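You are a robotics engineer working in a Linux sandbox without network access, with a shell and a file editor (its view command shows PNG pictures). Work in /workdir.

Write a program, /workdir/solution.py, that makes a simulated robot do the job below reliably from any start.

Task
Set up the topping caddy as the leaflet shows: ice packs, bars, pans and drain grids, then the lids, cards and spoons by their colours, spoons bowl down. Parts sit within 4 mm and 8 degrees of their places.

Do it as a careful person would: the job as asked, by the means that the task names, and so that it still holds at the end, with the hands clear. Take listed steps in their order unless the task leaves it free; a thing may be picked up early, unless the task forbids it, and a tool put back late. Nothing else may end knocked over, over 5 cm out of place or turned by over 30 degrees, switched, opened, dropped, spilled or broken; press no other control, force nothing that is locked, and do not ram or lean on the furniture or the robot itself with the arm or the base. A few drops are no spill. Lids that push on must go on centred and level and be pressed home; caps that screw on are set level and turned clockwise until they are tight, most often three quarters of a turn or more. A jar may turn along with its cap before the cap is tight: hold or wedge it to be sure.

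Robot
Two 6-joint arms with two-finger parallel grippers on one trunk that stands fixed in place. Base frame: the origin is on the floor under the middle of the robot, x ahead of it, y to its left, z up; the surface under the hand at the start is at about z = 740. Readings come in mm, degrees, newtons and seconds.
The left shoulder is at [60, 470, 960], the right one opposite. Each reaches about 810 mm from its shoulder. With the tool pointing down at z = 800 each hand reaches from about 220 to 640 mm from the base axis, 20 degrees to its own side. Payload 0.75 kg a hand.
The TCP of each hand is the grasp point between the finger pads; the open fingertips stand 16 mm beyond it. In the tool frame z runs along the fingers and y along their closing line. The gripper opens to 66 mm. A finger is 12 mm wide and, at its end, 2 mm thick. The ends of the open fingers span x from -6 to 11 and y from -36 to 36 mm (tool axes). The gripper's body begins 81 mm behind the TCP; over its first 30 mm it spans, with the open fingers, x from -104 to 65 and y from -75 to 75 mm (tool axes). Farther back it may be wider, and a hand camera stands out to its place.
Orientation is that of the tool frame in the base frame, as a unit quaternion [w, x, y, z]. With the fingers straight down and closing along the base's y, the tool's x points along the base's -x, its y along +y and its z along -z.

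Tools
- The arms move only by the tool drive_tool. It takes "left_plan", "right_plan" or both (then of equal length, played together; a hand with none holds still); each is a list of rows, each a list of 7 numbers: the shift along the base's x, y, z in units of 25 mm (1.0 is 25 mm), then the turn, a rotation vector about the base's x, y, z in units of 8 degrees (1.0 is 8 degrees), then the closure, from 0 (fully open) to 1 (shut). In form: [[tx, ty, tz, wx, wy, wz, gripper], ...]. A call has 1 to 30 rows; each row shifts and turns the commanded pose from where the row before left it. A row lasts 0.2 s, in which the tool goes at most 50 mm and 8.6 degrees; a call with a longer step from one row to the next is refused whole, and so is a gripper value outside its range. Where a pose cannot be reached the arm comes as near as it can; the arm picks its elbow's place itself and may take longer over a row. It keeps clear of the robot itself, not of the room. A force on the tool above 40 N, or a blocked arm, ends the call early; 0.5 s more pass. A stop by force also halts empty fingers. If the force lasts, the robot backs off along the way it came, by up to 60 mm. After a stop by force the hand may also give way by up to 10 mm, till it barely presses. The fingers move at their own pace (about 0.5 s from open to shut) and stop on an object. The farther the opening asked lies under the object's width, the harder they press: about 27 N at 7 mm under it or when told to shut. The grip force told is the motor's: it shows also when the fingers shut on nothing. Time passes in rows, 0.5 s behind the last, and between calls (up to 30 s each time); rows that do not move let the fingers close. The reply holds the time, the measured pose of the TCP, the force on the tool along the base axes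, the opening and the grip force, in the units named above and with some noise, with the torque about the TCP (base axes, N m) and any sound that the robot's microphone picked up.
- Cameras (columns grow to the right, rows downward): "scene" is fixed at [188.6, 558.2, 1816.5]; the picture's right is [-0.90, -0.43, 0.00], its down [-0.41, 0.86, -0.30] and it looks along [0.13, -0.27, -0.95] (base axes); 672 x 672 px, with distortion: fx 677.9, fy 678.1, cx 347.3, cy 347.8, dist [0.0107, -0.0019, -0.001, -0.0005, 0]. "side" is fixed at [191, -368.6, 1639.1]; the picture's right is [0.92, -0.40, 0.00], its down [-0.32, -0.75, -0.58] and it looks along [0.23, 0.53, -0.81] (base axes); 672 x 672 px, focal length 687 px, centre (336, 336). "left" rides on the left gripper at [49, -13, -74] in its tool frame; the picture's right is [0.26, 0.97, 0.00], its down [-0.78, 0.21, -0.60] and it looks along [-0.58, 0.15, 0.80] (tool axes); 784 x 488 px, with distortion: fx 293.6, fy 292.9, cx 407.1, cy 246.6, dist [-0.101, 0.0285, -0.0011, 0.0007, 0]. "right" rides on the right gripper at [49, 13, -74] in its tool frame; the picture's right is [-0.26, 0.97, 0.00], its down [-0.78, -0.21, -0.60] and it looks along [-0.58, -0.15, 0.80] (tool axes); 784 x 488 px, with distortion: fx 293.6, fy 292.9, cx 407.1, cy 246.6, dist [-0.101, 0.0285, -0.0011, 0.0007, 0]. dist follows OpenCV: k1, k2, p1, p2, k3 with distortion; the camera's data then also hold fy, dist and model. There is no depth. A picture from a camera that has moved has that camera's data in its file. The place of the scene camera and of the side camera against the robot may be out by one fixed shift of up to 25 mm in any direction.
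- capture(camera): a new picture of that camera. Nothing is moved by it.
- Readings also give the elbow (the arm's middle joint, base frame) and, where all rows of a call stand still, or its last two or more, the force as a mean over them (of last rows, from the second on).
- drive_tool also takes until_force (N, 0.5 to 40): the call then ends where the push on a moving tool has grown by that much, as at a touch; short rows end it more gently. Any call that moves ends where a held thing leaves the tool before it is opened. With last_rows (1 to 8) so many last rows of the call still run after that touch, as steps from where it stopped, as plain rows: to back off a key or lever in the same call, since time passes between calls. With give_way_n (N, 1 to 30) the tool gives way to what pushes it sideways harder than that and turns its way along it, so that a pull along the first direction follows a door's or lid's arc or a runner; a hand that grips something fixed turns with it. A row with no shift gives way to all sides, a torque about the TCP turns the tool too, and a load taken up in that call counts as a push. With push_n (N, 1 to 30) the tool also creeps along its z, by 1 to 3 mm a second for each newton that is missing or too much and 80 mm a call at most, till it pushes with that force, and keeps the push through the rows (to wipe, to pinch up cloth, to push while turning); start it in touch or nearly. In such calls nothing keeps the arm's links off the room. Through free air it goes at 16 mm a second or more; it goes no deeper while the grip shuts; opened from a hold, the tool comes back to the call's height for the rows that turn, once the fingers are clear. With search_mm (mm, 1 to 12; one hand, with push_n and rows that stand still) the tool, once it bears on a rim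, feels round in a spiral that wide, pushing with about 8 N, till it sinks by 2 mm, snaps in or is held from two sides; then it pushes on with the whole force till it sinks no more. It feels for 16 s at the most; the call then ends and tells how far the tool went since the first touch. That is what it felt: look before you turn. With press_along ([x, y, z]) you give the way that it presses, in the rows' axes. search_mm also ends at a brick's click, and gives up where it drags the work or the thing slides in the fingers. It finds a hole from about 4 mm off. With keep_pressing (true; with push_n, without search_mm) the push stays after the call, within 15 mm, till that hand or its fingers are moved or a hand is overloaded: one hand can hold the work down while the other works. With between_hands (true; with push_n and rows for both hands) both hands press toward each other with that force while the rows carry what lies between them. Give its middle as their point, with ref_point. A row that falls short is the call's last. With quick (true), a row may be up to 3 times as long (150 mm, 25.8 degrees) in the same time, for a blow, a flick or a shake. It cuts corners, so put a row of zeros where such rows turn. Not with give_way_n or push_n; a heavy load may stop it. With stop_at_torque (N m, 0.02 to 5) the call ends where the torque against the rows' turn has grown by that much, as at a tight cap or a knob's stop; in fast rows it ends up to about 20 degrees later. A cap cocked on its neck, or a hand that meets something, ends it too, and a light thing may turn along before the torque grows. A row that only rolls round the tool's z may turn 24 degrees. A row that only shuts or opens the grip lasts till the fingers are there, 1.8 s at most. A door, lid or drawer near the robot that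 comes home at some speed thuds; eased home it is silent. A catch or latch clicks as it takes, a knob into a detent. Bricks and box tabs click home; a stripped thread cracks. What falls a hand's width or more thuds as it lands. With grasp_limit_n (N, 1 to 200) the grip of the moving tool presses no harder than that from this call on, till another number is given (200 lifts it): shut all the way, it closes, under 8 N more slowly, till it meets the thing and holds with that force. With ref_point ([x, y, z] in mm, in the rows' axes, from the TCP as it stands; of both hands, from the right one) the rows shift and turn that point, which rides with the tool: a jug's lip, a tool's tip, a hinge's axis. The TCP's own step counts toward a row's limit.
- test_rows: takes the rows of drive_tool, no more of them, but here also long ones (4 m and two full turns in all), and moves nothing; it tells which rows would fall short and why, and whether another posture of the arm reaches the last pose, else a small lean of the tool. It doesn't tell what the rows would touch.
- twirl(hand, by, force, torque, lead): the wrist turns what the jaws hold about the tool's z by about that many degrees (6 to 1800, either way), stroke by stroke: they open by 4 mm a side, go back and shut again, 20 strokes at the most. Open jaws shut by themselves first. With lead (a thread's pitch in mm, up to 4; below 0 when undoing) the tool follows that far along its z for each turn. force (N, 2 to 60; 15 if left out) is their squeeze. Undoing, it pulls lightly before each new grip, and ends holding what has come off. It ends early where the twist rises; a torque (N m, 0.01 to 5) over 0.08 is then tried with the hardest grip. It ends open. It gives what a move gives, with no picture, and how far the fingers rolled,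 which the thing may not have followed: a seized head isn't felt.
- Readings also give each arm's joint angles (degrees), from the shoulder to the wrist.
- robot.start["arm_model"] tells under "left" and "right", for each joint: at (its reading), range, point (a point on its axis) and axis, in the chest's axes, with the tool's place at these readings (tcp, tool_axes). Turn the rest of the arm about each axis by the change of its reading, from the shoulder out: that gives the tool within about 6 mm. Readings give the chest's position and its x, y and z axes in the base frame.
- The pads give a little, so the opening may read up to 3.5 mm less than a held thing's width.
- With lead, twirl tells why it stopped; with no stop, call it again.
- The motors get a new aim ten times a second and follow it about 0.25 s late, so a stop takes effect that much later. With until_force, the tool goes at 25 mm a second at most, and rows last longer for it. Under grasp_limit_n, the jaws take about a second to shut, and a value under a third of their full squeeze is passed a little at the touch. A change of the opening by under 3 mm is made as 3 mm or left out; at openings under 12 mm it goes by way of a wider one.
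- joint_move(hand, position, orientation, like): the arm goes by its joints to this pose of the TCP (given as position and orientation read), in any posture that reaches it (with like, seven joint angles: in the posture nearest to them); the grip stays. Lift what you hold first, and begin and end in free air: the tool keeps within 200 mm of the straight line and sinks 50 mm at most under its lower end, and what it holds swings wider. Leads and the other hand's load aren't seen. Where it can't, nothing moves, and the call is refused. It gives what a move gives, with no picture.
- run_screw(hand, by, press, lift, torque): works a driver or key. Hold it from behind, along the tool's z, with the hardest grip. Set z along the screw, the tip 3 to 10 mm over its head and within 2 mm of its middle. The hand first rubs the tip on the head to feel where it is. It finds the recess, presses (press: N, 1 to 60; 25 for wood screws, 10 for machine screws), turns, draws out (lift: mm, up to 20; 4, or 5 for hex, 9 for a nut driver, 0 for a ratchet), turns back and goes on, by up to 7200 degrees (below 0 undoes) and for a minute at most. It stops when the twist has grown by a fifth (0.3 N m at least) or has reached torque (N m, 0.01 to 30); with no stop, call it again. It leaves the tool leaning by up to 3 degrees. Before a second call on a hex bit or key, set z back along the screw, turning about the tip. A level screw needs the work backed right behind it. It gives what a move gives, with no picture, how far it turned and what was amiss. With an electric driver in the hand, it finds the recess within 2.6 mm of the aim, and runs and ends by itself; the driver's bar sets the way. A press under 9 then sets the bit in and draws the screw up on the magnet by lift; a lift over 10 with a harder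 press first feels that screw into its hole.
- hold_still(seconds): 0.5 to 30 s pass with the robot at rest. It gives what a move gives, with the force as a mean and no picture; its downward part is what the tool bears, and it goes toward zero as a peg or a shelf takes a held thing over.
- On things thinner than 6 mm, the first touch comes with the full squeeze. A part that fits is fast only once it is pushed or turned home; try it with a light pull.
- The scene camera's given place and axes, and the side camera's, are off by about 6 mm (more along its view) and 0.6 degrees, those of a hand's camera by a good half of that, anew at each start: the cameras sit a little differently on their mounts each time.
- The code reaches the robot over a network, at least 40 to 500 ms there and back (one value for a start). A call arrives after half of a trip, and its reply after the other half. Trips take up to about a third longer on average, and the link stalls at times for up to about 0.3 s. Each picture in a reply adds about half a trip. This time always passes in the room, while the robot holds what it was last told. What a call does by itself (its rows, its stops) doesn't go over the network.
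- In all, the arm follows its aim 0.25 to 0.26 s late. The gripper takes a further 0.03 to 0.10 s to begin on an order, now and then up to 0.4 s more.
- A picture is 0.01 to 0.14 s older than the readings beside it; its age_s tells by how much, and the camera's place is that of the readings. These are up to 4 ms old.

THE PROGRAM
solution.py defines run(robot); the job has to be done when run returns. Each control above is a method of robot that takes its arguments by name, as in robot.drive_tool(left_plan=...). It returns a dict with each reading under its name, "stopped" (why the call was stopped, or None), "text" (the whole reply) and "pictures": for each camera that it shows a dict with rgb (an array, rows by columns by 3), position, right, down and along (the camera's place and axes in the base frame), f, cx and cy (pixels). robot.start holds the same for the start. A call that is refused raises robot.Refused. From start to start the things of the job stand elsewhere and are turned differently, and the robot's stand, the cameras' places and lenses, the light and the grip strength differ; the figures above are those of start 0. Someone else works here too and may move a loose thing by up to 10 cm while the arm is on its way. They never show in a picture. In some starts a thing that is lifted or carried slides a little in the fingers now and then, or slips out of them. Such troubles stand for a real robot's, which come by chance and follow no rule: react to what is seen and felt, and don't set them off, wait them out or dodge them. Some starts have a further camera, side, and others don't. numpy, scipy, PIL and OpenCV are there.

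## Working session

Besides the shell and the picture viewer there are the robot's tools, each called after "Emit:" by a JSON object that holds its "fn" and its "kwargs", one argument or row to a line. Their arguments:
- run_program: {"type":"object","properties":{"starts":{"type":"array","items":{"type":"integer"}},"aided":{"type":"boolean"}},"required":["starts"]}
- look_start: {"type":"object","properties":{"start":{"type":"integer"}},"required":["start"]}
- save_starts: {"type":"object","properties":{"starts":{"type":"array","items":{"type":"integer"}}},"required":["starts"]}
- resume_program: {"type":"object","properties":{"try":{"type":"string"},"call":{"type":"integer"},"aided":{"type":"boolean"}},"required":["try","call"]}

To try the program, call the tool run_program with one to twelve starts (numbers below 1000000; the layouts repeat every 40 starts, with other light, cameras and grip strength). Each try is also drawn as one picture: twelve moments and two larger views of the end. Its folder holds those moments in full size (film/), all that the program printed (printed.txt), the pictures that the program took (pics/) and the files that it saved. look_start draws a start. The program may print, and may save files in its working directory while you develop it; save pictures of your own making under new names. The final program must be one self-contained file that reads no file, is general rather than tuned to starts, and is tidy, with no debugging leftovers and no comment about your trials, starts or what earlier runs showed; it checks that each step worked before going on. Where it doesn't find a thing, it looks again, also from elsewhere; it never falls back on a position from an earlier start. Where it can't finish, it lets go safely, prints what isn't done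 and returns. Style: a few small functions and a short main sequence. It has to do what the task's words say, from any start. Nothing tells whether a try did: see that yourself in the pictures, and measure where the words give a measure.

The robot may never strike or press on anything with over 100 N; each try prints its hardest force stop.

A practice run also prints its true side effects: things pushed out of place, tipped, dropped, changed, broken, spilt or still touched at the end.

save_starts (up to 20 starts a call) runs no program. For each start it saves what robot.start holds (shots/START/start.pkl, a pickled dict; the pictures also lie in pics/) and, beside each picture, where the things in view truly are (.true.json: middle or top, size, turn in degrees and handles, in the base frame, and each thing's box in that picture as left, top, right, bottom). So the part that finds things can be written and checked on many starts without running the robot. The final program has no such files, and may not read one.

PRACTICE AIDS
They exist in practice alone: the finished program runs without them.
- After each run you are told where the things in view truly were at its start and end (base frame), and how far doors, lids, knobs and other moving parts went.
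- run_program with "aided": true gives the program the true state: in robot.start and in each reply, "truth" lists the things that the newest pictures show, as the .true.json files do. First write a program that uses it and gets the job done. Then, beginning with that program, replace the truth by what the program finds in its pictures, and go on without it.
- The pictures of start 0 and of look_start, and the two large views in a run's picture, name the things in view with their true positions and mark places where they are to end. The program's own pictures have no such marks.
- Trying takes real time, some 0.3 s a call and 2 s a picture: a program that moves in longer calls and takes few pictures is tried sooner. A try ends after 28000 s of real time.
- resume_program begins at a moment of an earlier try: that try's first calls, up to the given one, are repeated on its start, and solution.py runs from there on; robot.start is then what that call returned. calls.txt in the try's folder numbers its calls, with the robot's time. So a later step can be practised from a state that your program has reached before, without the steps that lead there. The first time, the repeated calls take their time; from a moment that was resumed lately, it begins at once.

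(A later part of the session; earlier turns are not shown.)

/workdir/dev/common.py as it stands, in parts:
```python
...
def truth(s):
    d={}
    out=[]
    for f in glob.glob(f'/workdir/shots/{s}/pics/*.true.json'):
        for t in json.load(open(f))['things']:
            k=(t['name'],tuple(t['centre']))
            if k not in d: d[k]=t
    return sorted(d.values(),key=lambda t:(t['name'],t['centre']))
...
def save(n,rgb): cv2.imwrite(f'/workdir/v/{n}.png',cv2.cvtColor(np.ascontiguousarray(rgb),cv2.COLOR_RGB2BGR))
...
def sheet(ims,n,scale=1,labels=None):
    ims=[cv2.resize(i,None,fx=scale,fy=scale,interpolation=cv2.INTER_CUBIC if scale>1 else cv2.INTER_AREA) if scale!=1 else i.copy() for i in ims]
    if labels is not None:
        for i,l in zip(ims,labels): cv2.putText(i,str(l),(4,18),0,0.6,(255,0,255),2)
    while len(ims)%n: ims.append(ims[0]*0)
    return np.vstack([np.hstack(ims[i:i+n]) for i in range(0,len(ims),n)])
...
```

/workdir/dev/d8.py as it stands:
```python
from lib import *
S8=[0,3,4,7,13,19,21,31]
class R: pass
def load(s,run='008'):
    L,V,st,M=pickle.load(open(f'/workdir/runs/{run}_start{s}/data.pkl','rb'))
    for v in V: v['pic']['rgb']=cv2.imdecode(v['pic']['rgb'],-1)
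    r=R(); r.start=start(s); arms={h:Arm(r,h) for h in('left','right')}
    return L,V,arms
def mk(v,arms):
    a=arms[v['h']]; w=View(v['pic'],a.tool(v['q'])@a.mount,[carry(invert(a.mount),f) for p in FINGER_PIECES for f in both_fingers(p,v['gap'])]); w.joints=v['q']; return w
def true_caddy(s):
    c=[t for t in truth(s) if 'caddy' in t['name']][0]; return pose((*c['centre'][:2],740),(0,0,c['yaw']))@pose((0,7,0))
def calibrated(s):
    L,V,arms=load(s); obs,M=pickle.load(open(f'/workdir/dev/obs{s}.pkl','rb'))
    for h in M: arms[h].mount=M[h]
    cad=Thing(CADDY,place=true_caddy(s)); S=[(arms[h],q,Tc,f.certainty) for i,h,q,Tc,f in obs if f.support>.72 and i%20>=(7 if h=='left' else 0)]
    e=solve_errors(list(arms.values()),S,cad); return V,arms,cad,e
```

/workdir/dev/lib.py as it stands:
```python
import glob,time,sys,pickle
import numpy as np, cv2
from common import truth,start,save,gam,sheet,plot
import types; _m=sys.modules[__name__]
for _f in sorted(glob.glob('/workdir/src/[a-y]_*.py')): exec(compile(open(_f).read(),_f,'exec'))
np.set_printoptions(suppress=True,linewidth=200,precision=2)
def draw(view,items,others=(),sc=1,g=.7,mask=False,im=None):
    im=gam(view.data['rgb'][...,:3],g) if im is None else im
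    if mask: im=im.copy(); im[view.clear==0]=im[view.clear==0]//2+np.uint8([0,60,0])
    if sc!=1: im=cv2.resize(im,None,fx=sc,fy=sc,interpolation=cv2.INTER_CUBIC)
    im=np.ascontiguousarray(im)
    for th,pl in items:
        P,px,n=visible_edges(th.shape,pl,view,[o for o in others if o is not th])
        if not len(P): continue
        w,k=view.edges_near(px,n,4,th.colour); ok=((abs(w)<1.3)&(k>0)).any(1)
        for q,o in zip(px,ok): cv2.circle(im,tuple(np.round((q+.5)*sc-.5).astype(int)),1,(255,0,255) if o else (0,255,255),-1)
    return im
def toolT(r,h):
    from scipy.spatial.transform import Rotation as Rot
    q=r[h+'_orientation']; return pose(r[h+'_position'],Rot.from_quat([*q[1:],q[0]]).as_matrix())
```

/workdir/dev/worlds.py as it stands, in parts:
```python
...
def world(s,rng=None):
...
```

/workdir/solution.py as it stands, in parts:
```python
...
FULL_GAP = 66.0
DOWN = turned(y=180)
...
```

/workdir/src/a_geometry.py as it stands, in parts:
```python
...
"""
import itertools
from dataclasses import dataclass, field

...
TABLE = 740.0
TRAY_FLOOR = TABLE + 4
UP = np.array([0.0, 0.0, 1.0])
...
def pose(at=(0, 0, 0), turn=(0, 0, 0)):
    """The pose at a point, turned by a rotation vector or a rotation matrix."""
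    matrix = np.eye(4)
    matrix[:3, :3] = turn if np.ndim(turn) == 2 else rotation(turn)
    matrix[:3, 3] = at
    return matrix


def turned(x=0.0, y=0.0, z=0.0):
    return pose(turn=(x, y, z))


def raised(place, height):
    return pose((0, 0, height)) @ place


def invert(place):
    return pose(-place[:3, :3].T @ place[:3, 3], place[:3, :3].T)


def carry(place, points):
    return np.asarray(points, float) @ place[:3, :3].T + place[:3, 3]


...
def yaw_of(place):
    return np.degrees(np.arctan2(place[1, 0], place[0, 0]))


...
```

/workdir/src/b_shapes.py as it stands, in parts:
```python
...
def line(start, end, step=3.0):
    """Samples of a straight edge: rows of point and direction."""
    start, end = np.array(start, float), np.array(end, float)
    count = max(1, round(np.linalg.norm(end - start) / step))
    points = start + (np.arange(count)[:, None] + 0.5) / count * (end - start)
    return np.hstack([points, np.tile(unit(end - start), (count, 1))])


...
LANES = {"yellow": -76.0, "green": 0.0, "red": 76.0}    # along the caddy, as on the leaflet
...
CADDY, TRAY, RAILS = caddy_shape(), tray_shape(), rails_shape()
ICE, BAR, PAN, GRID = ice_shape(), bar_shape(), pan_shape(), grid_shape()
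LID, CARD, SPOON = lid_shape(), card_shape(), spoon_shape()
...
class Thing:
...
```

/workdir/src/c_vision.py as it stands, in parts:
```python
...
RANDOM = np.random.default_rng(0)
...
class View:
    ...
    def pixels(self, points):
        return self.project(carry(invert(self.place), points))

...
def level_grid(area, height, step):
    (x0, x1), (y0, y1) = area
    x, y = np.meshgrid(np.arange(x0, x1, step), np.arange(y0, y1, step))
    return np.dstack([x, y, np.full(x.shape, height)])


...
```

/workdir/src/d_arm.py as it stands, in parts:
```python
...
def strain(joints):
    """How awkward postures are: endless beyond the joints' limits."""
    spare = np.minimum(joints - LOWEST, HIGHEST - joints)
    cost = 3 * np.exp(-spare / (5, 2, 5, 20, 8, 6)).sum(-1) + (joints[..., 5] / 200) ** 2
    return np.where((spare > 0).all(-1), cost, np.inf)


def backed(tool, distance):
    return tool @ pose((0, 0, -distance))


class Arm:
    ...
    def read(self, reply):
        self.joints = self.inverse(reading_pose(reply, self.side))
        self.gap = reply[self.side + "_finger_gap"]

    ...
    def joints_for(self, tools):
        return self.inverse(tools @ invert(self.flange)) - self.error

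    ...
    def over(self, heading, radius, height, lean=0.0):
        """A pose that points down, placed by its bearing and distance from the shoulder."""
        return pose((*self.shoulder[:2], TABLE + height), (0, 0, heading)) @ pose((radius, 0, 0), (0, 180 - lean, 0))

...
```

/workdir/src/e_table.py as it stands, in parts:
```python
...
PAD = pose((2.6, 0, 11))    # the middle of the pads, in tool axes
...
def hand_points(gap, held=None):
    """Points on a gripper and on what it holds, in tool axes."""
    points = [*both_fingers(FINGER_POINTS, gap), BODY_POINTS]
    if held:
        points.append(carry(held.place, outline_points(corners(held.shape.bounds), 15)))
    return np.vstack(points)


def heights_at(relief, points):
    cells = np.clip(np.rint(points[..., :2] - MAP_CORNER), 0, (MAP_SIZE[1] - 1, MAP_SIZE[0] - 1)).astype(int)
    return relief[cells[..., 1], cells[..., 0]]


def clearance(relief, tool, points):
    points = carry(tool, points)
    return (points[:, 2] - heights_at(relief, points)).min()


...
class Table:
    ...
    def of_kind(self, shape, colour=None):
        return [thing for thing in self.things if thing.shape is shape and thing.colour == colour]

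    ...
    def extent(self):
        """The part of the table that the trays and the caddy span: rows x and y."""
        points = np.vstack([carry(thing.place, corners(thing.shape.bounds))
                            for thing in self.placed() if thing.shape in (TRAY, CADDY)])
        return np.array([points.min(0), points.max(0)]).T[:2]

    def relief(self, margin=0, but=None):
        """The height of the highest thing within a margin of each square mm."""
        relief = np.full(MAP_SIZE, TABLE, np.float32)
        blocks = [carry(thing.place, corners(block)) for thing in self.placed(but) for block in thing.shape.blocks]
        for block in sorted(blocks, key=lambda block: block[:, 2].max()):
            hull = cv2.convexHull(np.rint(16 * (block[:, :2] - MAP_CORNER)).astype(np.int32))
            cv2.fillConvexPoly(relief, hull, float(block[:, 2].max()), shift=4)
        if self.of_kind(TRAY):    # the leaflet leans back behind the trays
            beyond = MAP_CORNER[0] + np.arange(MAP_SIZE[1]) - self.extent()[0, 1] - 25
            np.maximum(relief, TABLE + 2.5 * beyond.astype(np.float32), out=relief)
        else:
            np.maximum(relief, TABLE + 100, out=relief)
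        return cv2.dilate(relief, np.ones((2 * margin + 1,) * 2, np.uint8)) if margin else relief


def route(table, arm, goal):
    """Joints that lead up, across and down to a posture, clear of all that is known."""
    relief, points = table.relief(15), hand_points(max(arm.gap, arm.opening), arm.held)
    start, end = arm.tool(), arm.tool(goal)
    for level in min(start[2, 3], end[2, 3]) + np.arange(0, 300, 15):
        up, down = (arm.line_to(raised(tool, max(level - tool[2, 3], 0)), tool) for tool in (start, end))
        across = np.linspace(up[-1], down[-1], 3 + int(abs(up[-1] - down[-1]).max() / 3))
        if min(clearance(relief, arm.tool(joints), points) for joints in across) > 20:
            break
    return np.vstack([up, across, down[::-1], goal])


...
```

View /workdir/v/a.png

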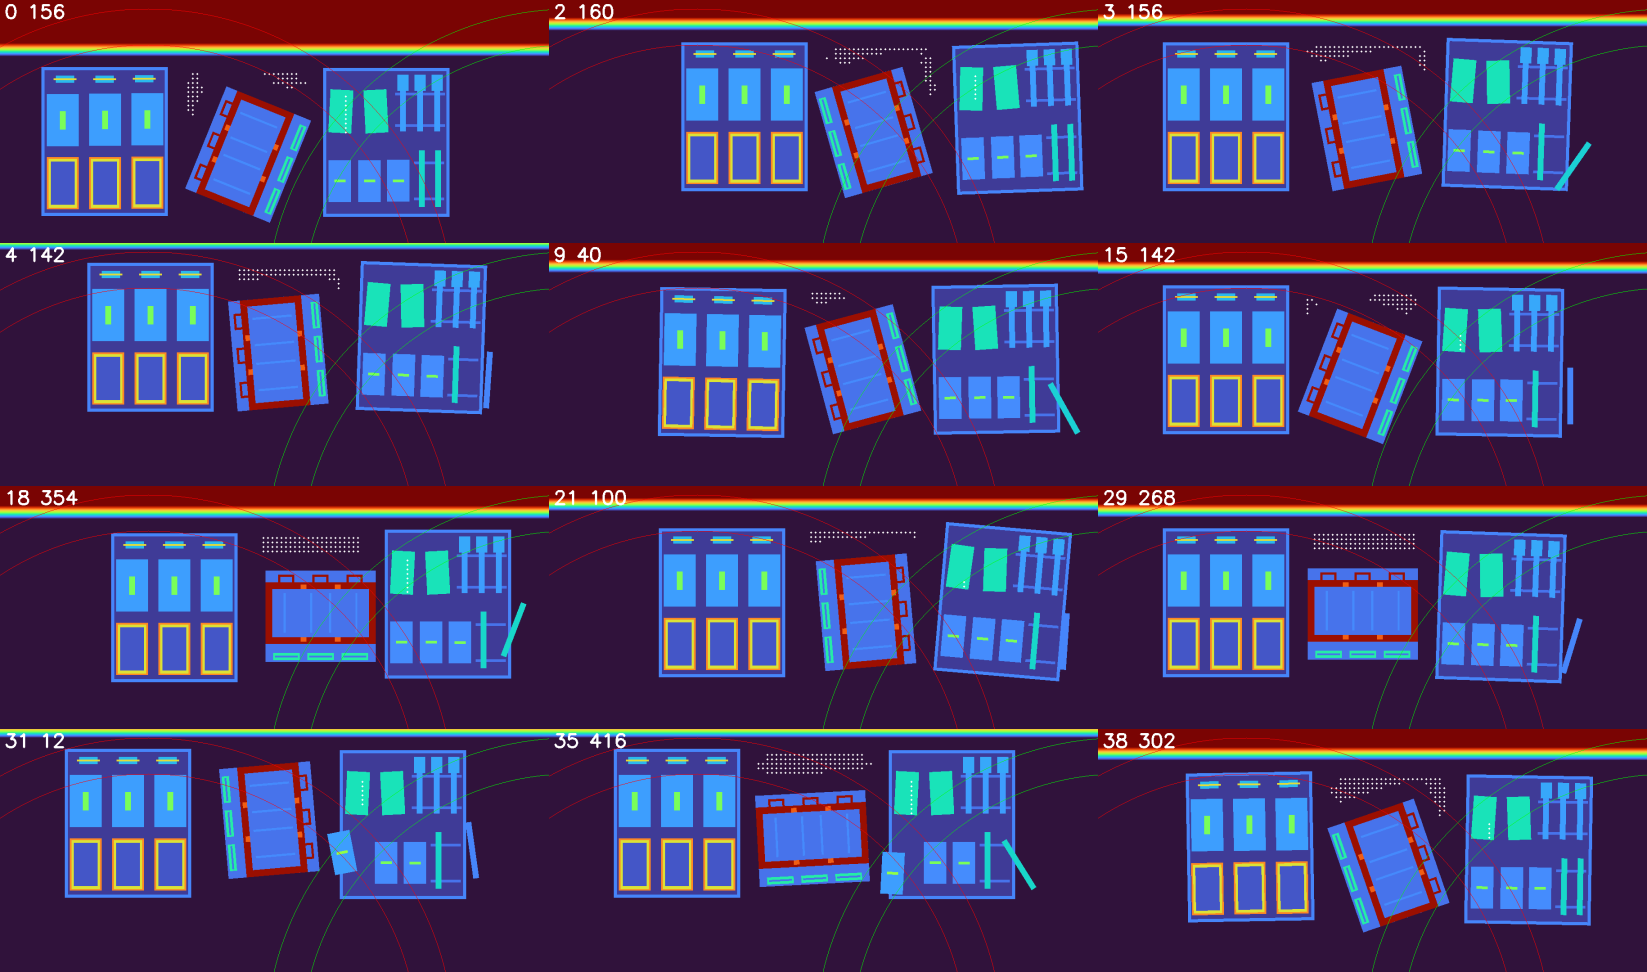

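```bash
cd /workdir/dev; cat > t2.py <<'E'
from worlds import *
for s in range(40):
    T,(L,Rr)=world(s); tray=T.of_kind(RAILS)[0].place
    for t in truth(s):
        if 'pan bar' in t['name']:
            c=carry(invert(tray),t['centre'])
            if abs(c[2]-16)>1 or t['tilt']>1: print(s,'bar',c.round(1),'yaw',round((t['yaw']-yaw_of(tray)+90)%180-90,1),'tilt',t['tilt'],t['size'])
print(truth(4)[5])
for s in (6,9,19,20,27,4,8,17,28,31,35):
    T,(L,Rr)=world(s); print(s,round(yaw_of(T.caddy.place)),T.caddy.place[:2,3],'cards',[carry(T.caddy.place,(x,-96,0))[:2].round() for x in LANES.values()],'ice',[t.place[:2,3].round() for t in T.of_kind(ICE,'blue')],'lid',T.of_kind(LID,'red')[0].place[:2,3])
E
timeout 200 python t2.py
cat > t3.py <<'E'
from d8 import *
ims=[]
for s in (4,21):
    L,V,arms=load(s)
    b=min([t for t in truth(s) if 'pan bar' in t['name']],key=lambda t:t['centre'][1])
    vs=[mk(v,arms) for v in V if v['h']=='right' and v['tag']=='survey']
    for v in sorted(vs,key=lambda v:np.linalg.norm(v.place[:3,3]-b['centre']))[:2]:
        u,w=v.pixels(np.array(b['centre'],float)).astype(int); im=np.pad(gam(v.data['rgb'][...,:3],.7),((200,200),(200,200),(0,0)))
        ims.append(im[w+100:w+300,u+100:u+300])
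save('a',sheet(ims,4,2))
E
timeout 100 python t3.py
```

```text
3 bar [ 149.9 -110.    15. ] yaw -33.0 tilt 14 [12.0, 125.0, 12.0]
4 bar [151.2 -88.9   6. ] yaw -2.0 tilt 0 [12.0, 125.0, 12.0]
7 bar [ 158.3 -107.4    6. ] yaw 0.0 tilt 0 [12.0, 125.0, 12.0]
9 bar [ 149.5 -111.8   15. ] yaw 28.0 tilt 16 [12.0, 125.0, 12.0]
10 bar [ 150.6 -109.8    6. ] yaw -7.0 tilt 0 [12.0, 125.0, 12.0]
13 bar [123.5 -53.4  17. ] yaw 19.0 tilt 5 [12.0, 125.0, 12.0]
14 bar [148.  -51.5   6. ] yaw -2.0 tilt 0 [12.0, 125.0, 12.0]
15 bar [157.8 -73.1   6. ] yaw 1.0 tilt 0 [12.0, 125.0, 12.0]
17 bar [ 146.4 -135.5   16. ] yaw -41.0 tilt 13 [12.0, 125.0, 12.0]
18 bar [146.  -56.5  16. ] yaw -21.0 tilt 22 [12.0, 125.0, 12.0]
19 bar [ 159.  -132.5    6. ] yaw 3.0 tilt 0 [12.0, 125.0, 12.0]
21 bar [145.5 -76.    6. ] yaw 1.0 tilt 90 [12.0, 125.0, 12.0]
25 bar [ 126.4 -137.6   17. ] yaw 11.0 tilt 3 [12.0, 125.0, 12.0]
27 bar [ 128.3 -127.5   18. ] yaw -19.0 tilt 0 [12.0, 125.0, 12.0]
29 bar [160.  -81.6   6. ] yaw -15.0 tilt 90 [12.0, 125.0, 12.0]
31 bar [154.  -56.5   6. ] yaw 8.0 tilt 0 [12.0, 125.0, 12.0]
34 bar [ 126.  -105.5   18. ] yaw -17.0 tilt 0 [12.0, 125.0, 12.0]
35 bar [149.  -88.5  16. ] yaw 32.0 tilt 15 [12.0, 125.0, 12.0]
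{'name': 'green topping spoon', 'centre': [633.0, -253.0, 753.0], 'size': [24.0, 9.0, 125.0], 'yaw': 88.0, 'tilt': 90, 'foot_top_z': [749.0, 758.0], 'box': [368, 94, 437, 120]}
6 83 [461.05 129.85] cards [array([547.,  43.]), array([556., 118.]), array([566., 194.])] ice [array([ 580., -185.]), array([ 580., -107.])] lid [549. 509.]
9 15 [477.19 108.76] cards [array([429.,  -4.]), array([502.,  16.]), array([575.,  36.])] ice [array([570., -92.]), array([ 571., -170.])] lid [545. 508.]
19 99 [544.09 166.9 ] cards [array([651., 107.]), array([639., 182.]), array([627., 257.])] ice [array([ 617., -123.]), array([617., -45.])] lid [599. 559.]
20 89 [522.   116.12] cards [array([617.,  38.]), array([618., 114.]), array([619., 190.])] ice [array([568., -84.]), array([ 571., -162.])] lid [549. 509.]
27 11 [462.66  99.87] cards [array([406.,  -9.]), array([481.,   6.]), array([556.,  20.])] ice [array([ 575., -110.]), array([ 622., -192.])] lid [549. 509.]
4 5 [515.39 187.97] cards [array([448.,  86.]), array([524.,  92.]), array([599.,  99.])] ice [array([ 620., -117.]), array([623., -39.])] lid [599. 559.]
8 -88 [522.   102.24] cards [array([423., 175.]), array([426.,  99.]), array([429.,  23.])] ice [array([ 610., -174.]), array([612., -96.])] lid [599. 509.]
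17 -84 [505.96  71.73] cards [array([403., 137.]), array([410.,  62.]), array([418., -14.])] ice [array([ 564., -124.]), array([ 568., -202.])] lid [549. 459.]
28 -89 [510.    59.12] cards [array([413., 133.]), array([414.,  57.]), array([415., -19.])] ice [array([ 563., -220.]), array([ 565., -142.])] lid [549. 459.]
31 -175 [557.61 194.03] cards [array([625., 296.]), array([549., 290.]), array([474., 283.])] ice [array([617., -73.]), array([617.,   5.])] lid [599. 609.]
35 -87 [522.99 214.37] cards [array([423., 285.]), array([427., 209.]), array([431., 133.])] ice [array([617., -73.]), array([617.,   5.])] lid [599. 609.]Traceback (most recent call last):
  File "/workdir/dev/t3.py", line 10, in <module>
    save('a',sheet(ims,4,2))
             ~~~~~^^^^^^^^^
  File "/workdir/dev/common.py", line 14, in sheet
    ims=[cv2.resize(i,None,fx=scale,fy=scale,interpolation=cv2.INTER_CUBIC if scale>1 else cv2.INTER_AREA) if scale!=1 else i.copy() for i in ims]
         ~~~~~~~~~~^^^^^^^^^^^^^^^^^^^^^^^^^^^^^^^^^^^^^^^^^^^^^^^^^^^^^^^^^^^^^^^^^^^^^^^^^^^^^^^^^^^^^^^
cv2.error: OpenCV(4.12.0) /io/opencv/modules/imgproc/src/resize.cpp:4208: error: (-215:Assertion failed) !ssize.empty() in function 'resize'
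```

View /workdir/v/a.png

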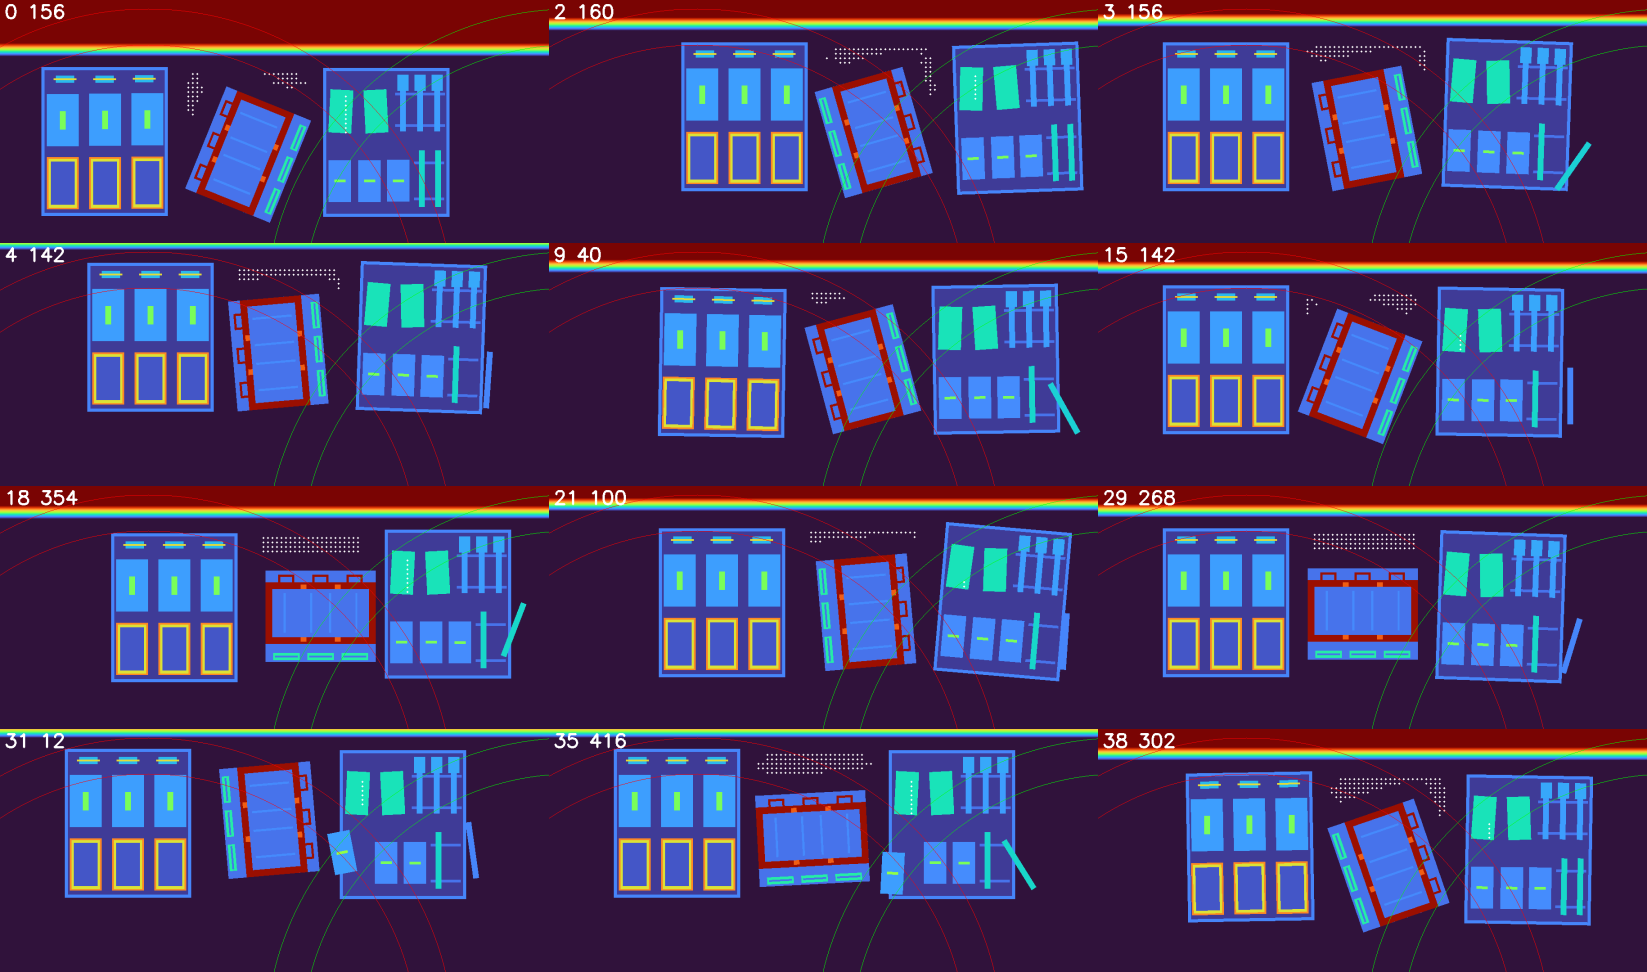

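```bash
cd /workdir; python - <<'E'
import re
s=open('src/e_table.py').read()
s=s.replace('''def clearance(relief, tool, points):
    points = carry(tool, points)
    return (points[:, 2] - heights_at(relief, points)).min()
''','''def clearance(relief, tools, points):
    """How far above the relief points stay that ride on a tool, or on each of many."""
    points = points @ np.swapaxes(tools[..., :3, :3], -1, -2) + tools[..., None, :3, 3]
    return (points[..., 2] - heights_at(relief, points)).min(-1)
''')
s=s.replace('''        else:
            np.maximum(relief, TABLE + 100, out=relief)
        return''','''        else:
            np.maximum(relief, TABLE + 90, out=relief)
        return''')
s=s.replace('''    relief, points = table.relief(15), hand_points(max(arm.gap, arm.opening), arm.held)
''','''    relief, points = np.maximum(table.relief(15), TABLE + 40), hand_points(max(arm.gap, arm.opening), arm.held)
''')
open('src/e_table.py','w').write(s)
E
cat > src/f_plan.py <<'E'


# ---------------------------------------------------------------- grasps and places

@dataclass(eq=False)
class Grasp:
    held: np.ndarray            # the tool in the thing's axes once the jaws have squared it up
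    width: float
    cost: float = 0.0
    tools: np.ndarray = None    # the tool, more or less askew, as the fingers shut
    skews: np.ndarray = None    # what each of these costs

    @property
    def opening(self):
        return min(self.width + 11, FULL_GAP)


def grasps(pinches, width, shifts=(0,), most_lean=40, rolls=(0,), twists=(0,)):
    """Ways to pinch a thing. A pinch has z along the fingers and y along their closing line.

    Shifts go toward the camera's side, so that it sees the thing's end; the first is the best.
    """
    skews = list(itertools.product(rolls, twists))
    turns = np.array([turned(z=twist) @ turned(x=roll) for roll, twist in skews])
    found, costs = [], (np.array(skews) ** 2).sum(1) / 50
    for pinch, flip, shift, lean in itertools.product(pinches, (0, 180), shifts, range(-most_lean, most_lean + 1, 5)):
        middle, tip = pinch @ turned(z=flip) @ pose((shift, 0, 0)), turned(y=lean) @ invert(PAD)
        cost = (lean / 25) ** 2 + abs(shift - shifts[0]) / 15
        found.append(Grasp(middle @ tip, width, cost, middle @ turns @ tip, costs))
    return found


def across_x(*point):
    return pose(point, (0, 0, 90)) @ DOWN


def across_y(*point):
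    return pose(point) @ DOWN


SOME = (0, -6, 6, -12, 12)
GRASPS = {
    ICE: grasps([across_x(0, 0, 12)], 50, (6, -12, 22, -30, 34), 45, SOME, (0, -10, 10, -20, 20)),
    BAR: grasps([across_x(0, 0, 8.5)], 12, (18, 5, 30, 42, 54), 40),
    PAN: grasps([across_y(0, side * 56.15, 47.3) for side in (-1, 1)], 2.7, (0,), 30, SOME),
    GRID: grasps([across_y(0, 0, 19)], 5, (0,), 35, SOME, (0, -10, 10)),
    LID: grasps([across_x(0, 0, 21)], 12, (11, 0, -11), 50, SOME),
    CARD: grasps([across_y(0, 0, 30)], 3, (0, -15, 15), 55, (*SOME, -18, 18)),
    SPOON: grasps([across_x(0, -5, 6.5)], 12, (0,), 35)}
SPOON_END = pose((0, 50, 5), (90, 0, 0))
END_GRASPS = grasps([SPOON_END], 5, most_lean=65) + grasps([SPOON_END @ turned(z=90)], 12, most_lean=65)


@dataclass(eq=False)
class Goal:
    """Where a thing is let go of. It gets there down a way of some depth."""
    place: np.ndarray
    depth: float = 5.0
    way: np.ndarray = field(default_factory=UP.copy)
    cost: float = 0.0


@dataclass(eq=False)
class Slot:
    """A place in the caddy, and the thing that has been chosen for it."""
    shape: Shape
    lane: float
    seat: np.ndarray
    depth: float
    colour: str = None
    thing: Thing = None

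    def place(self, table):
        return table.caddy.place @ pose((self.lane, 0, 0)) @ self.seat

    def goals(self, table):
        """The ways in. A card keeps its words to the front, and may go in leaning."""
        place = self.place(table)
        if self.shape is not CARD:
            return [Goal(place @ turned(z=turn), self.depth) for turn in self.shape.turns]
        leaning = [(place @ pose((0, 0, 8 + high / 2), (lean, 0, 0)) @ pose((0, 0, high / 2 - 8)), high, lean)
                   for lean, high in ((0, 0), (6, 0), (-6, 0), (12, 8), (-12, 8), (17, 10), (-17, 10))]
        return [Goal(goal, self.depth - high, goal[:3, 2], abs(lean) / 4) for goal, high, lean in leaning]


def all_slots():
    """The leaflet's steps, in their order."""
    upright = pose((0, 74.1, 72.5), (90, 0, 0)) @ pose((0, 0, -4.5))
    return [[Slot(ICE, lane, pose((0, 0, 10)), 60, "blue") for lane in (-50, 50)],
            [Slot(BAR, lane, pose((0, 0, 58)), 12) for lane in (-38, 38)],
            [Slot(PAN, lane, pose((0, 0, 34)), 36) for lane in LANES.values()],
            [Slot(GRID, lane, pose((0, 0, 37)), 47) for lane in LANES.values()],
            [Slot(LID, lane, pose((0, 0, 76)), 8, colour) for colour, lane in LANES.items()],
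            [Slot(CARD, lane, pose((0, -96.1, 10)), 16, colour) for colour, lane in LANES.items()],
            [Slot(SPOON, lane, upright, 60, colour) for colour, lane in LANES.items()]]


def resting_places(table, thing):
    """Poses where a thing would lie level and firm, clear of all that stands higher."""
    relief, half = table.relief(but=thing), thing.shape.bounds[1, :2]
    highest, firm = cv2.dilate(relief, np.ones((9, 9), np.uint8)), cv2.erode(relief, np.ones((4, 4), np.uint8))
    floor = level_grid(np.c_[-half, half + 1], 0, 3).reshape(-1, 3)
    angles = np.radians(np.arange(0, 360, 45))
    sides = (floor[:, :2] / half) @ [np.cos(angles), np.sin(angles)] > 0.45
    middles, area, places = level_grid(table.extent(), 0, 10).reshape(-1, 3), table.extent(), []
    for yaw in range(0, 180, 15):
        points = middles[:, None] + carry(turned(z=yaw), floor)
        top = heights_at(highest, points).max(1)
        rests = ((heights_at(firm, points) > top[:, None] - 1.2) @ sides).all(1) & (points[..., 0] > area[0, 0]).all(1)
        places += [pose((x, y, z), (0, 0, yaw + turn)) for (x, y, _), z in zip(middles[rests], top[rests])
                   for turn in (0, 180) if z < TABLE + 90 and (x < area[0, 1] - 60)]
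    return np.array(places).reshape(-1, 4, 4)


# ---------------------------------------------------------------- planning

@dataclass(eq=False)
class Offer:
    """An arm with a grasp, what it costs so far, and where it is to be used."""
    cost: float
    arm: Arm = None
    grasp: Grasp = None
    tool: np.ndarray = None     # the tool in the thing's axes as the fingers shut
    goal: Goal = None


def cheapest(offers):
    return min(offers, key=lambda offer: offer.cost, default=Offer(np.inf))


def possible(offers):
    return sorted((offer for offer in offers if np.isfinite(offer.cost)), key=lambda offer: offer.cost)


def tool_costs(relief, arm, tools, opening, lift):
    """What tool poses cost an arm that must also rise by lift and back away from them."""
    costs = strain(arm.joints_for(np.array([tools, raised(tools, lift), backed(tools, 55)]))).max(0)
    reached = np.isfinite(costs)
    room = clearance(relief, tools[reached], hand_points(opening))
    costs[reached] += np.where(room < 0.5, np.inf, 2 / (abs(room) + 0.5))
    return costs


def ways_to_take(table, arms, thing):
    relief, offers = table.relief(), []
    for arm, grasp in itertools.product(arms, GRASPS[thing.shape]):
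        costs = tool_costs(relief, arm, thing.place @ grasp.tools, grasp.opening, 20) + grasp.skews
        offers.append(Offer(costs.min() + grasp.cost, arm, grasp, grasp.tools[costs.argmin()]))
    return possible(offers)


def ways_to_seat(table, slot, offers):
    goals, thing, seated = slot.goals(table), slot.thing, []
    before, thing.place = thing.place, slot.place(table)
    relief, thing.place = table.relief(but=thing if thing.shape is CARD else None), before
    for offer in offers:
        tools = np.array([goal.place @ offer.grasp.held for goal in goals])
        costs = tool_costs(relief, offer.arm, tools, offer.grasp.opening, slot.depth + 10)
        costs += [goal.cost for goal in goals]
        seated.append(replace(offer, cost=offer.cost + costs.min(), goal=goals[costs.argmin()]))
    return possible(seated)


def relay(table, thing, givers, takers):
    """The best way to put a thing down where a hand that can seat it may take it."""
    places, relief = resting_places(table, thing), table.relief(but=thing)
    near = [np.min([np.linalg.norm(places[:, :2, 3] - offer.arm.shoulder[:2], axis=1) for offer in offers], 0)
            for offers in (givers, takers)]
    places = places[np.maximum(*near) < 720]
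    places = places[RANDOM.permutation(len(places))[:500]]
    if not len(places):
        return Offer(np.inf)
    give, take = (np.array([offer.cost + tool_costs(relief, offer.arm, places @ offer.grasp.held, offer.grasp.opening, 20)
                            for offer in offers]) for offers in (givers, takers))
    costs = give.min(0) + take.min(0) + 0.7 * (places[:, 2, 3] > TRAY_FLOOR + 2)
    best = costs.argmin()
    return replace(givers[give[:, best].argmin()], cost=costs[best], goal=Goal(places[best]))


def hands_apart(first, second):
    """How near two grippers come to each other on one thing."""
    a, b = (carry(grasp.held, hand_points(grasp.opening + 10))[::2] for grasp in (first, second))
    return np.sqrt(((a[:, None] - b) ** 2).sum(2).min())


@functools.cache
def meeting_places():
    turns = np.array([turned(z=yaw) @ turned(y=tilt) @ turned(z=spin) @ turned(x=90)
                      for yaw in range(0, 360, 20) for tilt in (10, 30, 50, 70, 90) for spin in range(0, 360, 20)])
    return np.vstack([pose((x, y, TABLE + z)) @ turns for x in (330, 400, 470) for y in (-90, 0) for z in (110, 150, 200)])


def meeting(table, giver, taker):
    """Where one hand can hold out a thing for the other."""
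    if giver.arm is taker.arm or hands_apart(giver.grasp, taker.grasp) < 25:
        return Offer(np.inf)
    relief, places = table.relief(15), meeting_places()
    costs = giver.cost + taker.cost + (places[:, 2, 3] - TABLE) / 100
    for offer in (giver, taker):
        reached = np.isfinite(costs)
        tools = places[reached] @ offer.grasp.held
        points = hand_points(30, Thing(SPOON, place=invert(offer.grasp.held)))[::3]
        costs[reached] += strain(offer.arm.joints_for(np.array([tools, backed(tools, 90)]))).max(0)
        reached = np.isfinite(costs)
        costs[reached] += np.where(clearance(relief, places[reached] @ offer.grasp.held, points) > 25, 0, np.inf)
    return replace(giver, cost=costs.min(), goal=Goal(places[costs.argmin()]))


def plan(table, arms, slot, givers):
    """How a thing goes on toward its slot: the way it goes, the offer, and who takes it over."""
    direct = cheapest(ways_to_seat(table, slot, givers) if slot.shape is not SPOON or slot.thing.place is None else [])
    if direct.cost < 6 or not givers:
        return "seat", direct, None
    options = END_GRASPS if slot.shape is SPOON else GRASPS[slot.shape]
    takers = ways_to_seat(table, slot, [Offer(grasp.cost, arm, grasp) for arm in arms for grasp in options])
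    if slot.shape is SPOON:
        pairs = itertools.product(givers[:4], [taker for taker in takers if taker.arm is not givers[0].arm][:4])
        offer, taker = min(((meeting(table, *pair), pair[1]) for pair in pairs),
                           key=lambda pair: pair[0].cost, default=(Offer(np.inf), None))
        return ("seat", direct, None) if direct.cost < offer.cost + 3 else ("hand over", offer, taker)
    offer = relay(table, slot.thing, givers, takers) if takers else Offer(np.inf)
    return ("seat", direct, None) if direct.cost < offer.cost + 3 else ("put down", offer, None)
E
sed -i 's/^import itertools/import functools\nimport itertools/; s/from dataclasses import dataclass, field/from dataclasses import dataclass, field, replace/' src/a_geometry.py
cd dev; cat > t.py <<'E'
from worlds import *
cv2.setNumThreads(1)
for s in map(int,sys.argv[1:]):
    T,arms=world(s); used=[]; out=[]; t0=time.time()
    for step in all_slots():
        for sl in step:
            sl.thing=th=min([t for t in T.of_kind(sl.shape,sl.colour) if t not in used],key=lambda t:np.linalg.norm(t.place[:3,3]-arms[0].shoulder))
            g=ways_to_take(T,arms,th); how,o,tk=plan(T,arms,sl,g)
            out.append((how[0] if how!='seat' else '')+('%s%.1f'%(o.arm.side[0].upper(),o.cost) if np.isfinite(o.cost) else 'XX%d'%len(g))+('@%d'%(o.goal.place[2,3]-740) if how[0]=='p' and np.isfinite(o.cost) else ''))
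            th.place=sl.place(T); used.append(th)
        out.append('|')
    print(s,round(yaw_of(T.caddy.place)),' '.join(out),'%.0fs'%(time.time()-t0),flush=True)
E
export OMP_NUM_THREADS=1 OPENBLAS_NUM_THREADS=1; (timeout 550 python t.py $(seq 0 19) > o1.txt 2>&1 &  timeout 550 python t.py $(seq 20 39) > o2.txt 2>&1; wait); cat o1.txt o2.txt
```

```text
0 -22 L5.2 pR3.0@13 | pR2.0@13 pR2.0@4 | L1.4 L1.3 L1.2 | L0.9 L0.8 L1.7 | L1.0 L1.0 L1.0 | L0.7 L0.7 L0.7 | hR2.0 hR1.8 hR2.2 | 12s
1 180 pR3.0@0 pR1.6@0 | pR1.7@0 pR1.8@0 | L1.4 L1.3 L1.3 | L1.4 L4.0 pR1.3@0 | L1.0 L0.9 L0.8 | L0.7 L0.6 L0.7 | hR2.5 hR1.9 hR1.8 | 16s
2 -164 pR3.6@70 pR2.0@70 | pR1.7@70 R2.9 | L1.4 L1.3 L1.3 | L7.3 R4.0 R1.8 | L1.2 L0.8 L0.8 | L1.6 L0.8 L0.9 | hR4.2 hR3.0 hR2.4 | 13s
3 11 pR9.5@70 pR3.3@13 | pR1.7@12 pR2.2@13 | L1.4 L1.3 L1.3 | L1.2 L2.6 pR1.5@4 | L0.8 L0.8 L0.8 | L0.8 L1.2 L1.3 | hR2.0 hR1.9 hR2.4 | 14s
4 5 pR11.0@70 pR4.5@13 | pR2.3@13 XX0 | L1.3 L1.3 L1.4 | L2.7 pR2.2@12 pR2.3@12 | L0.8 L0.8 L1.3 | L4.0 L4.6 L6.8 | hR2.6 hR2.3 hR3.2 | 15s
5 -85 pL8.7@70 pR2.6@0 | pR1.8@13 pR1.8@13 | L1.4 L1.4 L1.3 | L1.0 L2.0 L5.8 | L0.8 L0.8 L0.8 | L0.8 L1.1 L0.8 | hR2.3 hR2.3 hR3.3 | 13s
6 83 pR3.8@70 pR2.0@70 | pR2.1@0 pR2.0@0 | L1.3 L1.4 L1.3 | R2.5 pR1.6@0 pR1.5@0 | L0.9 L0.8 L0.8 | pL5.1@4 L1.4 L0.9 | hR1.8 hR1.7 hR1.8 | 19s
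7 -91 pR3.9@0 pR3.7@0 | pR1.5@0 pR2.5@0 | L1.4 L1.4 L2.0 | L3.7 pR1.7@0 pR2.9@0 | L0.8 L1.0 L3.0 | L1.0 L0.7 L0.7 | hR2.7 hR3.6 hXX16 | 14s
8 -88 pR6.0@70 pR5.4@70 | pR1.5@0 pR1.9@0 | L1.3 L1.4 L2.0 | pR3.4@13 pR3.2@12 pR3.3@12 | L0.8 L1.0 L2.6 | L5.0 L3.7 L3.8 | hR2.7 hR3.7 hXX12 | 14s
9 15 pR2.9@70 pR2.3@70 | pR2.1@70 pR2.3@70 | L1.4 L1.4 L1.3 | L3.1 pR2.5@12 pR2.5@12 | L0.8 L0.8 L1.1 | L1.2 L4.1 pL7.5@0 | hR1.8 hR1.7 hR1.9 | 18s
10 -93 pR4.0@70 pR2.5@70 | pR1.5@0 pR8.5@70 | L1.4 L1.4 L1.4 | L2.7 pR2.8@4 R3.1 | L0.8 L0.8 L1.2 | L1.3 L0.8 L0.7 | hR2.2 hR2.7 hR4.1 | 13s
11 -101 pR3.9@13 pR1.5@0 | pR1.6@0 pR1.6@0 | L1.5 L1.4 L1.5 | L1.4 L3.2 R3.7 | L0.8 L0.8 L0.8 | L0.7 L0.8 L0.7 | hR2.0 hR2.2 hR2.7 | 15s
12 -78 pR3.1@0 pR3.2@0 | pR1.5@0 pR1.9@0 | L1.3 L1.4 L2.0 | L3.4 pR1.4@0 pR2.3@0 | L0.8 L0.9 L3.7 | L1.2 L0.7 L0.8 | hR2.1 hR3.0 hR5.1 | 17s
13 -81 pR2.4@0 pR3.7@0 | pR1.5@0 pR2.4@0 | L1.3 L1.4 L2.1 | L3.1 pR1.4@0 pR2.5@0 | L0.8 L1.0 L3.8 | L1.1 L0.7 L0.8 | hR2.3 hR3.3 hR6.5 | 16s
14 -97 pR3.5@0 pR3.7@0 | pR1.5@0 XX0 | L1.4 L1.4 L2.0 | L3.4 pR1.9@0 R3.4 | L0.8 L1.0 L2.8 | L1.2 L0.8 L0.8 | hR2.8 hR3.6 hXX17 | 10s
15 -21 pL7.8@70 pR3.4@13 | pR1.9@13 pR2.2@13 | L1.3 L1.3 L1.3 | L0.9 L2.0 L5.7 | L0.9 L0.9 L0.9 | L0.7 L1.0 L0.8 | hR2.1 hR1.9 hR2.6 | 13s
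16 -101 pR3.9@0 pR2.5@0 | pR1.5@0 pR1.6@0 | L1.4 L1.4 L1.5 | L3.2 pR1.4@0 R3.3 | L0.8 L0.9 L1.3 | L1.3 L0.8 L0.8 | hR2.6 hR3.1 hR4.3 | 13s
17 -84 pR3.0@0 pR6.7@0 | pR1.6@0 R2.9 | L1.4 L1.5 L2.5 | L4.9 pR1.7@0 R3.5 | L0.8 L1.2 pL3.9@4 | L1.5 L0.7 L0.9 | hR2.5 hR4.0 hR7.7 | 16s
18 -90 pR3.9@70 pR2.7@70 | pR1.5@0 R3.9 | L1.4 L1.4 L1.7 | L3.4 pR2.4@12 R2.2 | L0.8 L0.9 L1.9 | L0.8 L0.7 L0.7 | hR2.2 hR2.9 hR5.3 | 12s
19 99 pR10.3@0 pR3.2@0 | pR2.4@13 pR2.8@13 | L1.6 L1.3 L1.4 | L2.6 pR2.7@4 pR2.6@0 | L1.7 L0.9 L0.8 | pXX82 L7.3 L4.4 | hR2.6 hR2.2 hR2.9 | 16s
20 89 pR4.5@0 pR1.7@0 | pR1.7@0 pR1.5@0 | L1.7 L1.4 L1.4 | L2.7 pR1.6@0 pR1.4@0 | L1.9 L0.9 L0.8 | pXX95 pXX122 L3.7 | hR2.1 hR1.8 hR1.9 | 18s
21 -175 pR4.3@70 pR2.0@70 | pR1.8@70 XX0 | L1.6 L1.3 L1.3 | L5.6 pR2.4@84 R4.1 | L1.8 L0.9 L0.8 | L1.4 L0.7 L0.8 | hR5.3 hR3.0 hR2.2 | 13s
22 -90 pR4.1@70 pR2.3@13 | pR2.0@13 pR2.0@0 | L1.5 L1.4 L1.3 | L1.1 L2.5 R3.4 | L0.8 L0.8 L0.9 | L0.7 L0.7 L0.6 | hR1.9 hR2.0 hR2.4 | 15s
23 -92 pR6.5@0 pR2.4@0 | pR1.9@13 pR1.9@13 | L1.5 L1.4 L1.3 | L0.9 L1.3 L3.0 | L0.8 L0.8 L0.8 | L0.7 L0.8 L0.7 | hR2.0 hR2.1 hR2.6 | 15s
24 -75 pR5.0@70 pR2.4@13 | pR1.7@12 pR1.9@13 | L1.4 L1.4 L1.3 | L0.9 L1.7 L4.3 | L0.9 L0.9 L0.9 | L0.7 L0.7 L0.7 | hR1.9 hR1.9 hR2.1 | 15s
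25 -77 pR6.8@0 pR5.1@0 | pR1.8@0 pR3.0@0 | L1.3 L1.3 L2.2 | L3.1 pR1.8@0 pR2.8@4 | L0.8 L1.0 L3.3 | L4.0 L3.9 L3.8 | hR3.1 hXX12 hR8.5 | 12s
26 -97 pL4.7@0 pR2.5@13 | pR2.0@4 pR1.9@13 | L1.5 L1.4 L1.3 | L0.9 L1.3 L2.8 | L0.8 L0.8 L0.8 | L0.8 L0.8 L0.7 | hR2.0 hR2.1 hR2.4 | 15s
27 11 pR3.5@70 pR2.3@70 | R3.6 pR2.2@70 | L1.4 L1.3 L1.3 | R3.0 pR2.4@84 pR2.8@84 | L0.8 L0.8 L1.1 | L1.2 L2.7 pL5.7@0 | hR1.7 hR1.7 hR1.9 | 16s
28 -89 pR3.0@0 pXX126 | pR1.6@0 R4.0 | L1.4 L1.5 L2.7 | pR1.4@0 pR1.9@0 R2.6 | L0.8 L1.3 pL2.2@0 | L1.5 L0.7 L1.0 | hR2.7 hR4.3 hXX19 | 14s
29 -90 pL10.2@70 pR3.2@13 | pR1.9@13 pR2.3@12 | L1.4 L1.4 L1.3 | L1.0 L1.9 L4.5 | L0.8 L0.8 L0.8 | L0.9 L1.1 L0.8 | hR2.3 hR2.1 hR2.9 | 12s
30 -90 pR4.4@0 pR1.8@0 | pR1.8@13 pR1.8@13 | L1.5 L1.4 L1.3 | L0.9 L1.4 L3.2 | L0.8 L0.8 L0.8 | L0.8 L0.8 L0.7 | hR2.0 hR2.0 hR2.2 | 14s
31 -175 pL18.3@70 pR6.1@13 | pR1.8@13 pR2.7@13 | L1.9 L1.3 L1.3 | L1.8 L3.4 pR1.9@4 | L3.9 L0.9 L0.8 | L3.9 L4.6 L3.7 | hXX8 hR3.3 hR4.2 | 9s
32 -87 pR4.4@0 pR1.6@0 | pR1.5@13 pR1.6@13 | L1.5 L1.3 L1.5 | L1.3 L2.4 pR1.4@4 | L0.8 L0.8 L0.9 | L0.7 L0.7 L0.6 | hR2.0 hR2.1 hR2.8 | 16s
33 -102 pR3.9@70 pR2.5@70 | pR1.6@0 pR1.6@0 | L1.4 L1.4 L1.4 | L3.3 pR2.8@4 R2.5 | L0.8 L0.8 L1.2 | L1.3 L0.8 L0.7 | hR2.4 hR2.9 hR4.1 | 13s
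34 -97 pR5.5@70 pR2.6@70 | pR2.2@13 pR2.4@13 | L1.4 L1.3 L1.4 | L1.6 L3.7 R3.9 | L0.8 L0.8 L0.8 | L1.0 L0.9 L0.7 | hR2.1 hR2.2 hR3.0 | 13s
35 -87 pL18.0@54 pR5.7@70 | pR2.0@13 pR1.9@13 | L1.4 L1.4 L1.3 | L1.0 L3.4 pR2.1@4 | L0.8 L0.8 L0.9 | L3.8 L4.6 L3.8 | hR3.3 hR3.1 hXX5 | 10s
36 -91 pR7.1@0 pR2.4@0 | pR1.9@13 pR1.5@12 | L1.4 L1.4 L1.3 | L1.1 L2.3 pR1.7@4 | L0.8 L0.8 L0.8 | L0.8 L1.1 L0.8 | hR2.4 hR2.4 hR3.3 | 14s
37 -176 pR5.7@70 pR2.0@70 | pR2.4@70 R3.1 | L2.1 L1.3 L1.2 | pR3.6@12 pR2.1@0 R3.3 | L3.8 L1.0 L0.8 | L2.0 L0.7 L0.9 | hXX20 hR3.6 hR2.4 | 12s
38 -161 pR4.7@70 pR2.4@70 | pR1.9@12 pR2.0@12 | L1.4 L1.4 L1.3 | L1.7 L4.5 R4.9 | L0.8 L0.8 L0.8 | L0.8 L0.8 L0.8 | hR2.8 hR2.1 hR2.0 | 14s
39 -85 pR3.2@0 pR1.6@0 | pR1.6@0 pR1.7@0 | L1.4 L1.3 L1.5 | L1.3 L3.1 R5.4 | L0.8 L0.8 L0.9 | L0.7 L0.7 L0.6 | hR1.9 hR2.0 hR2.7 | 15s
```

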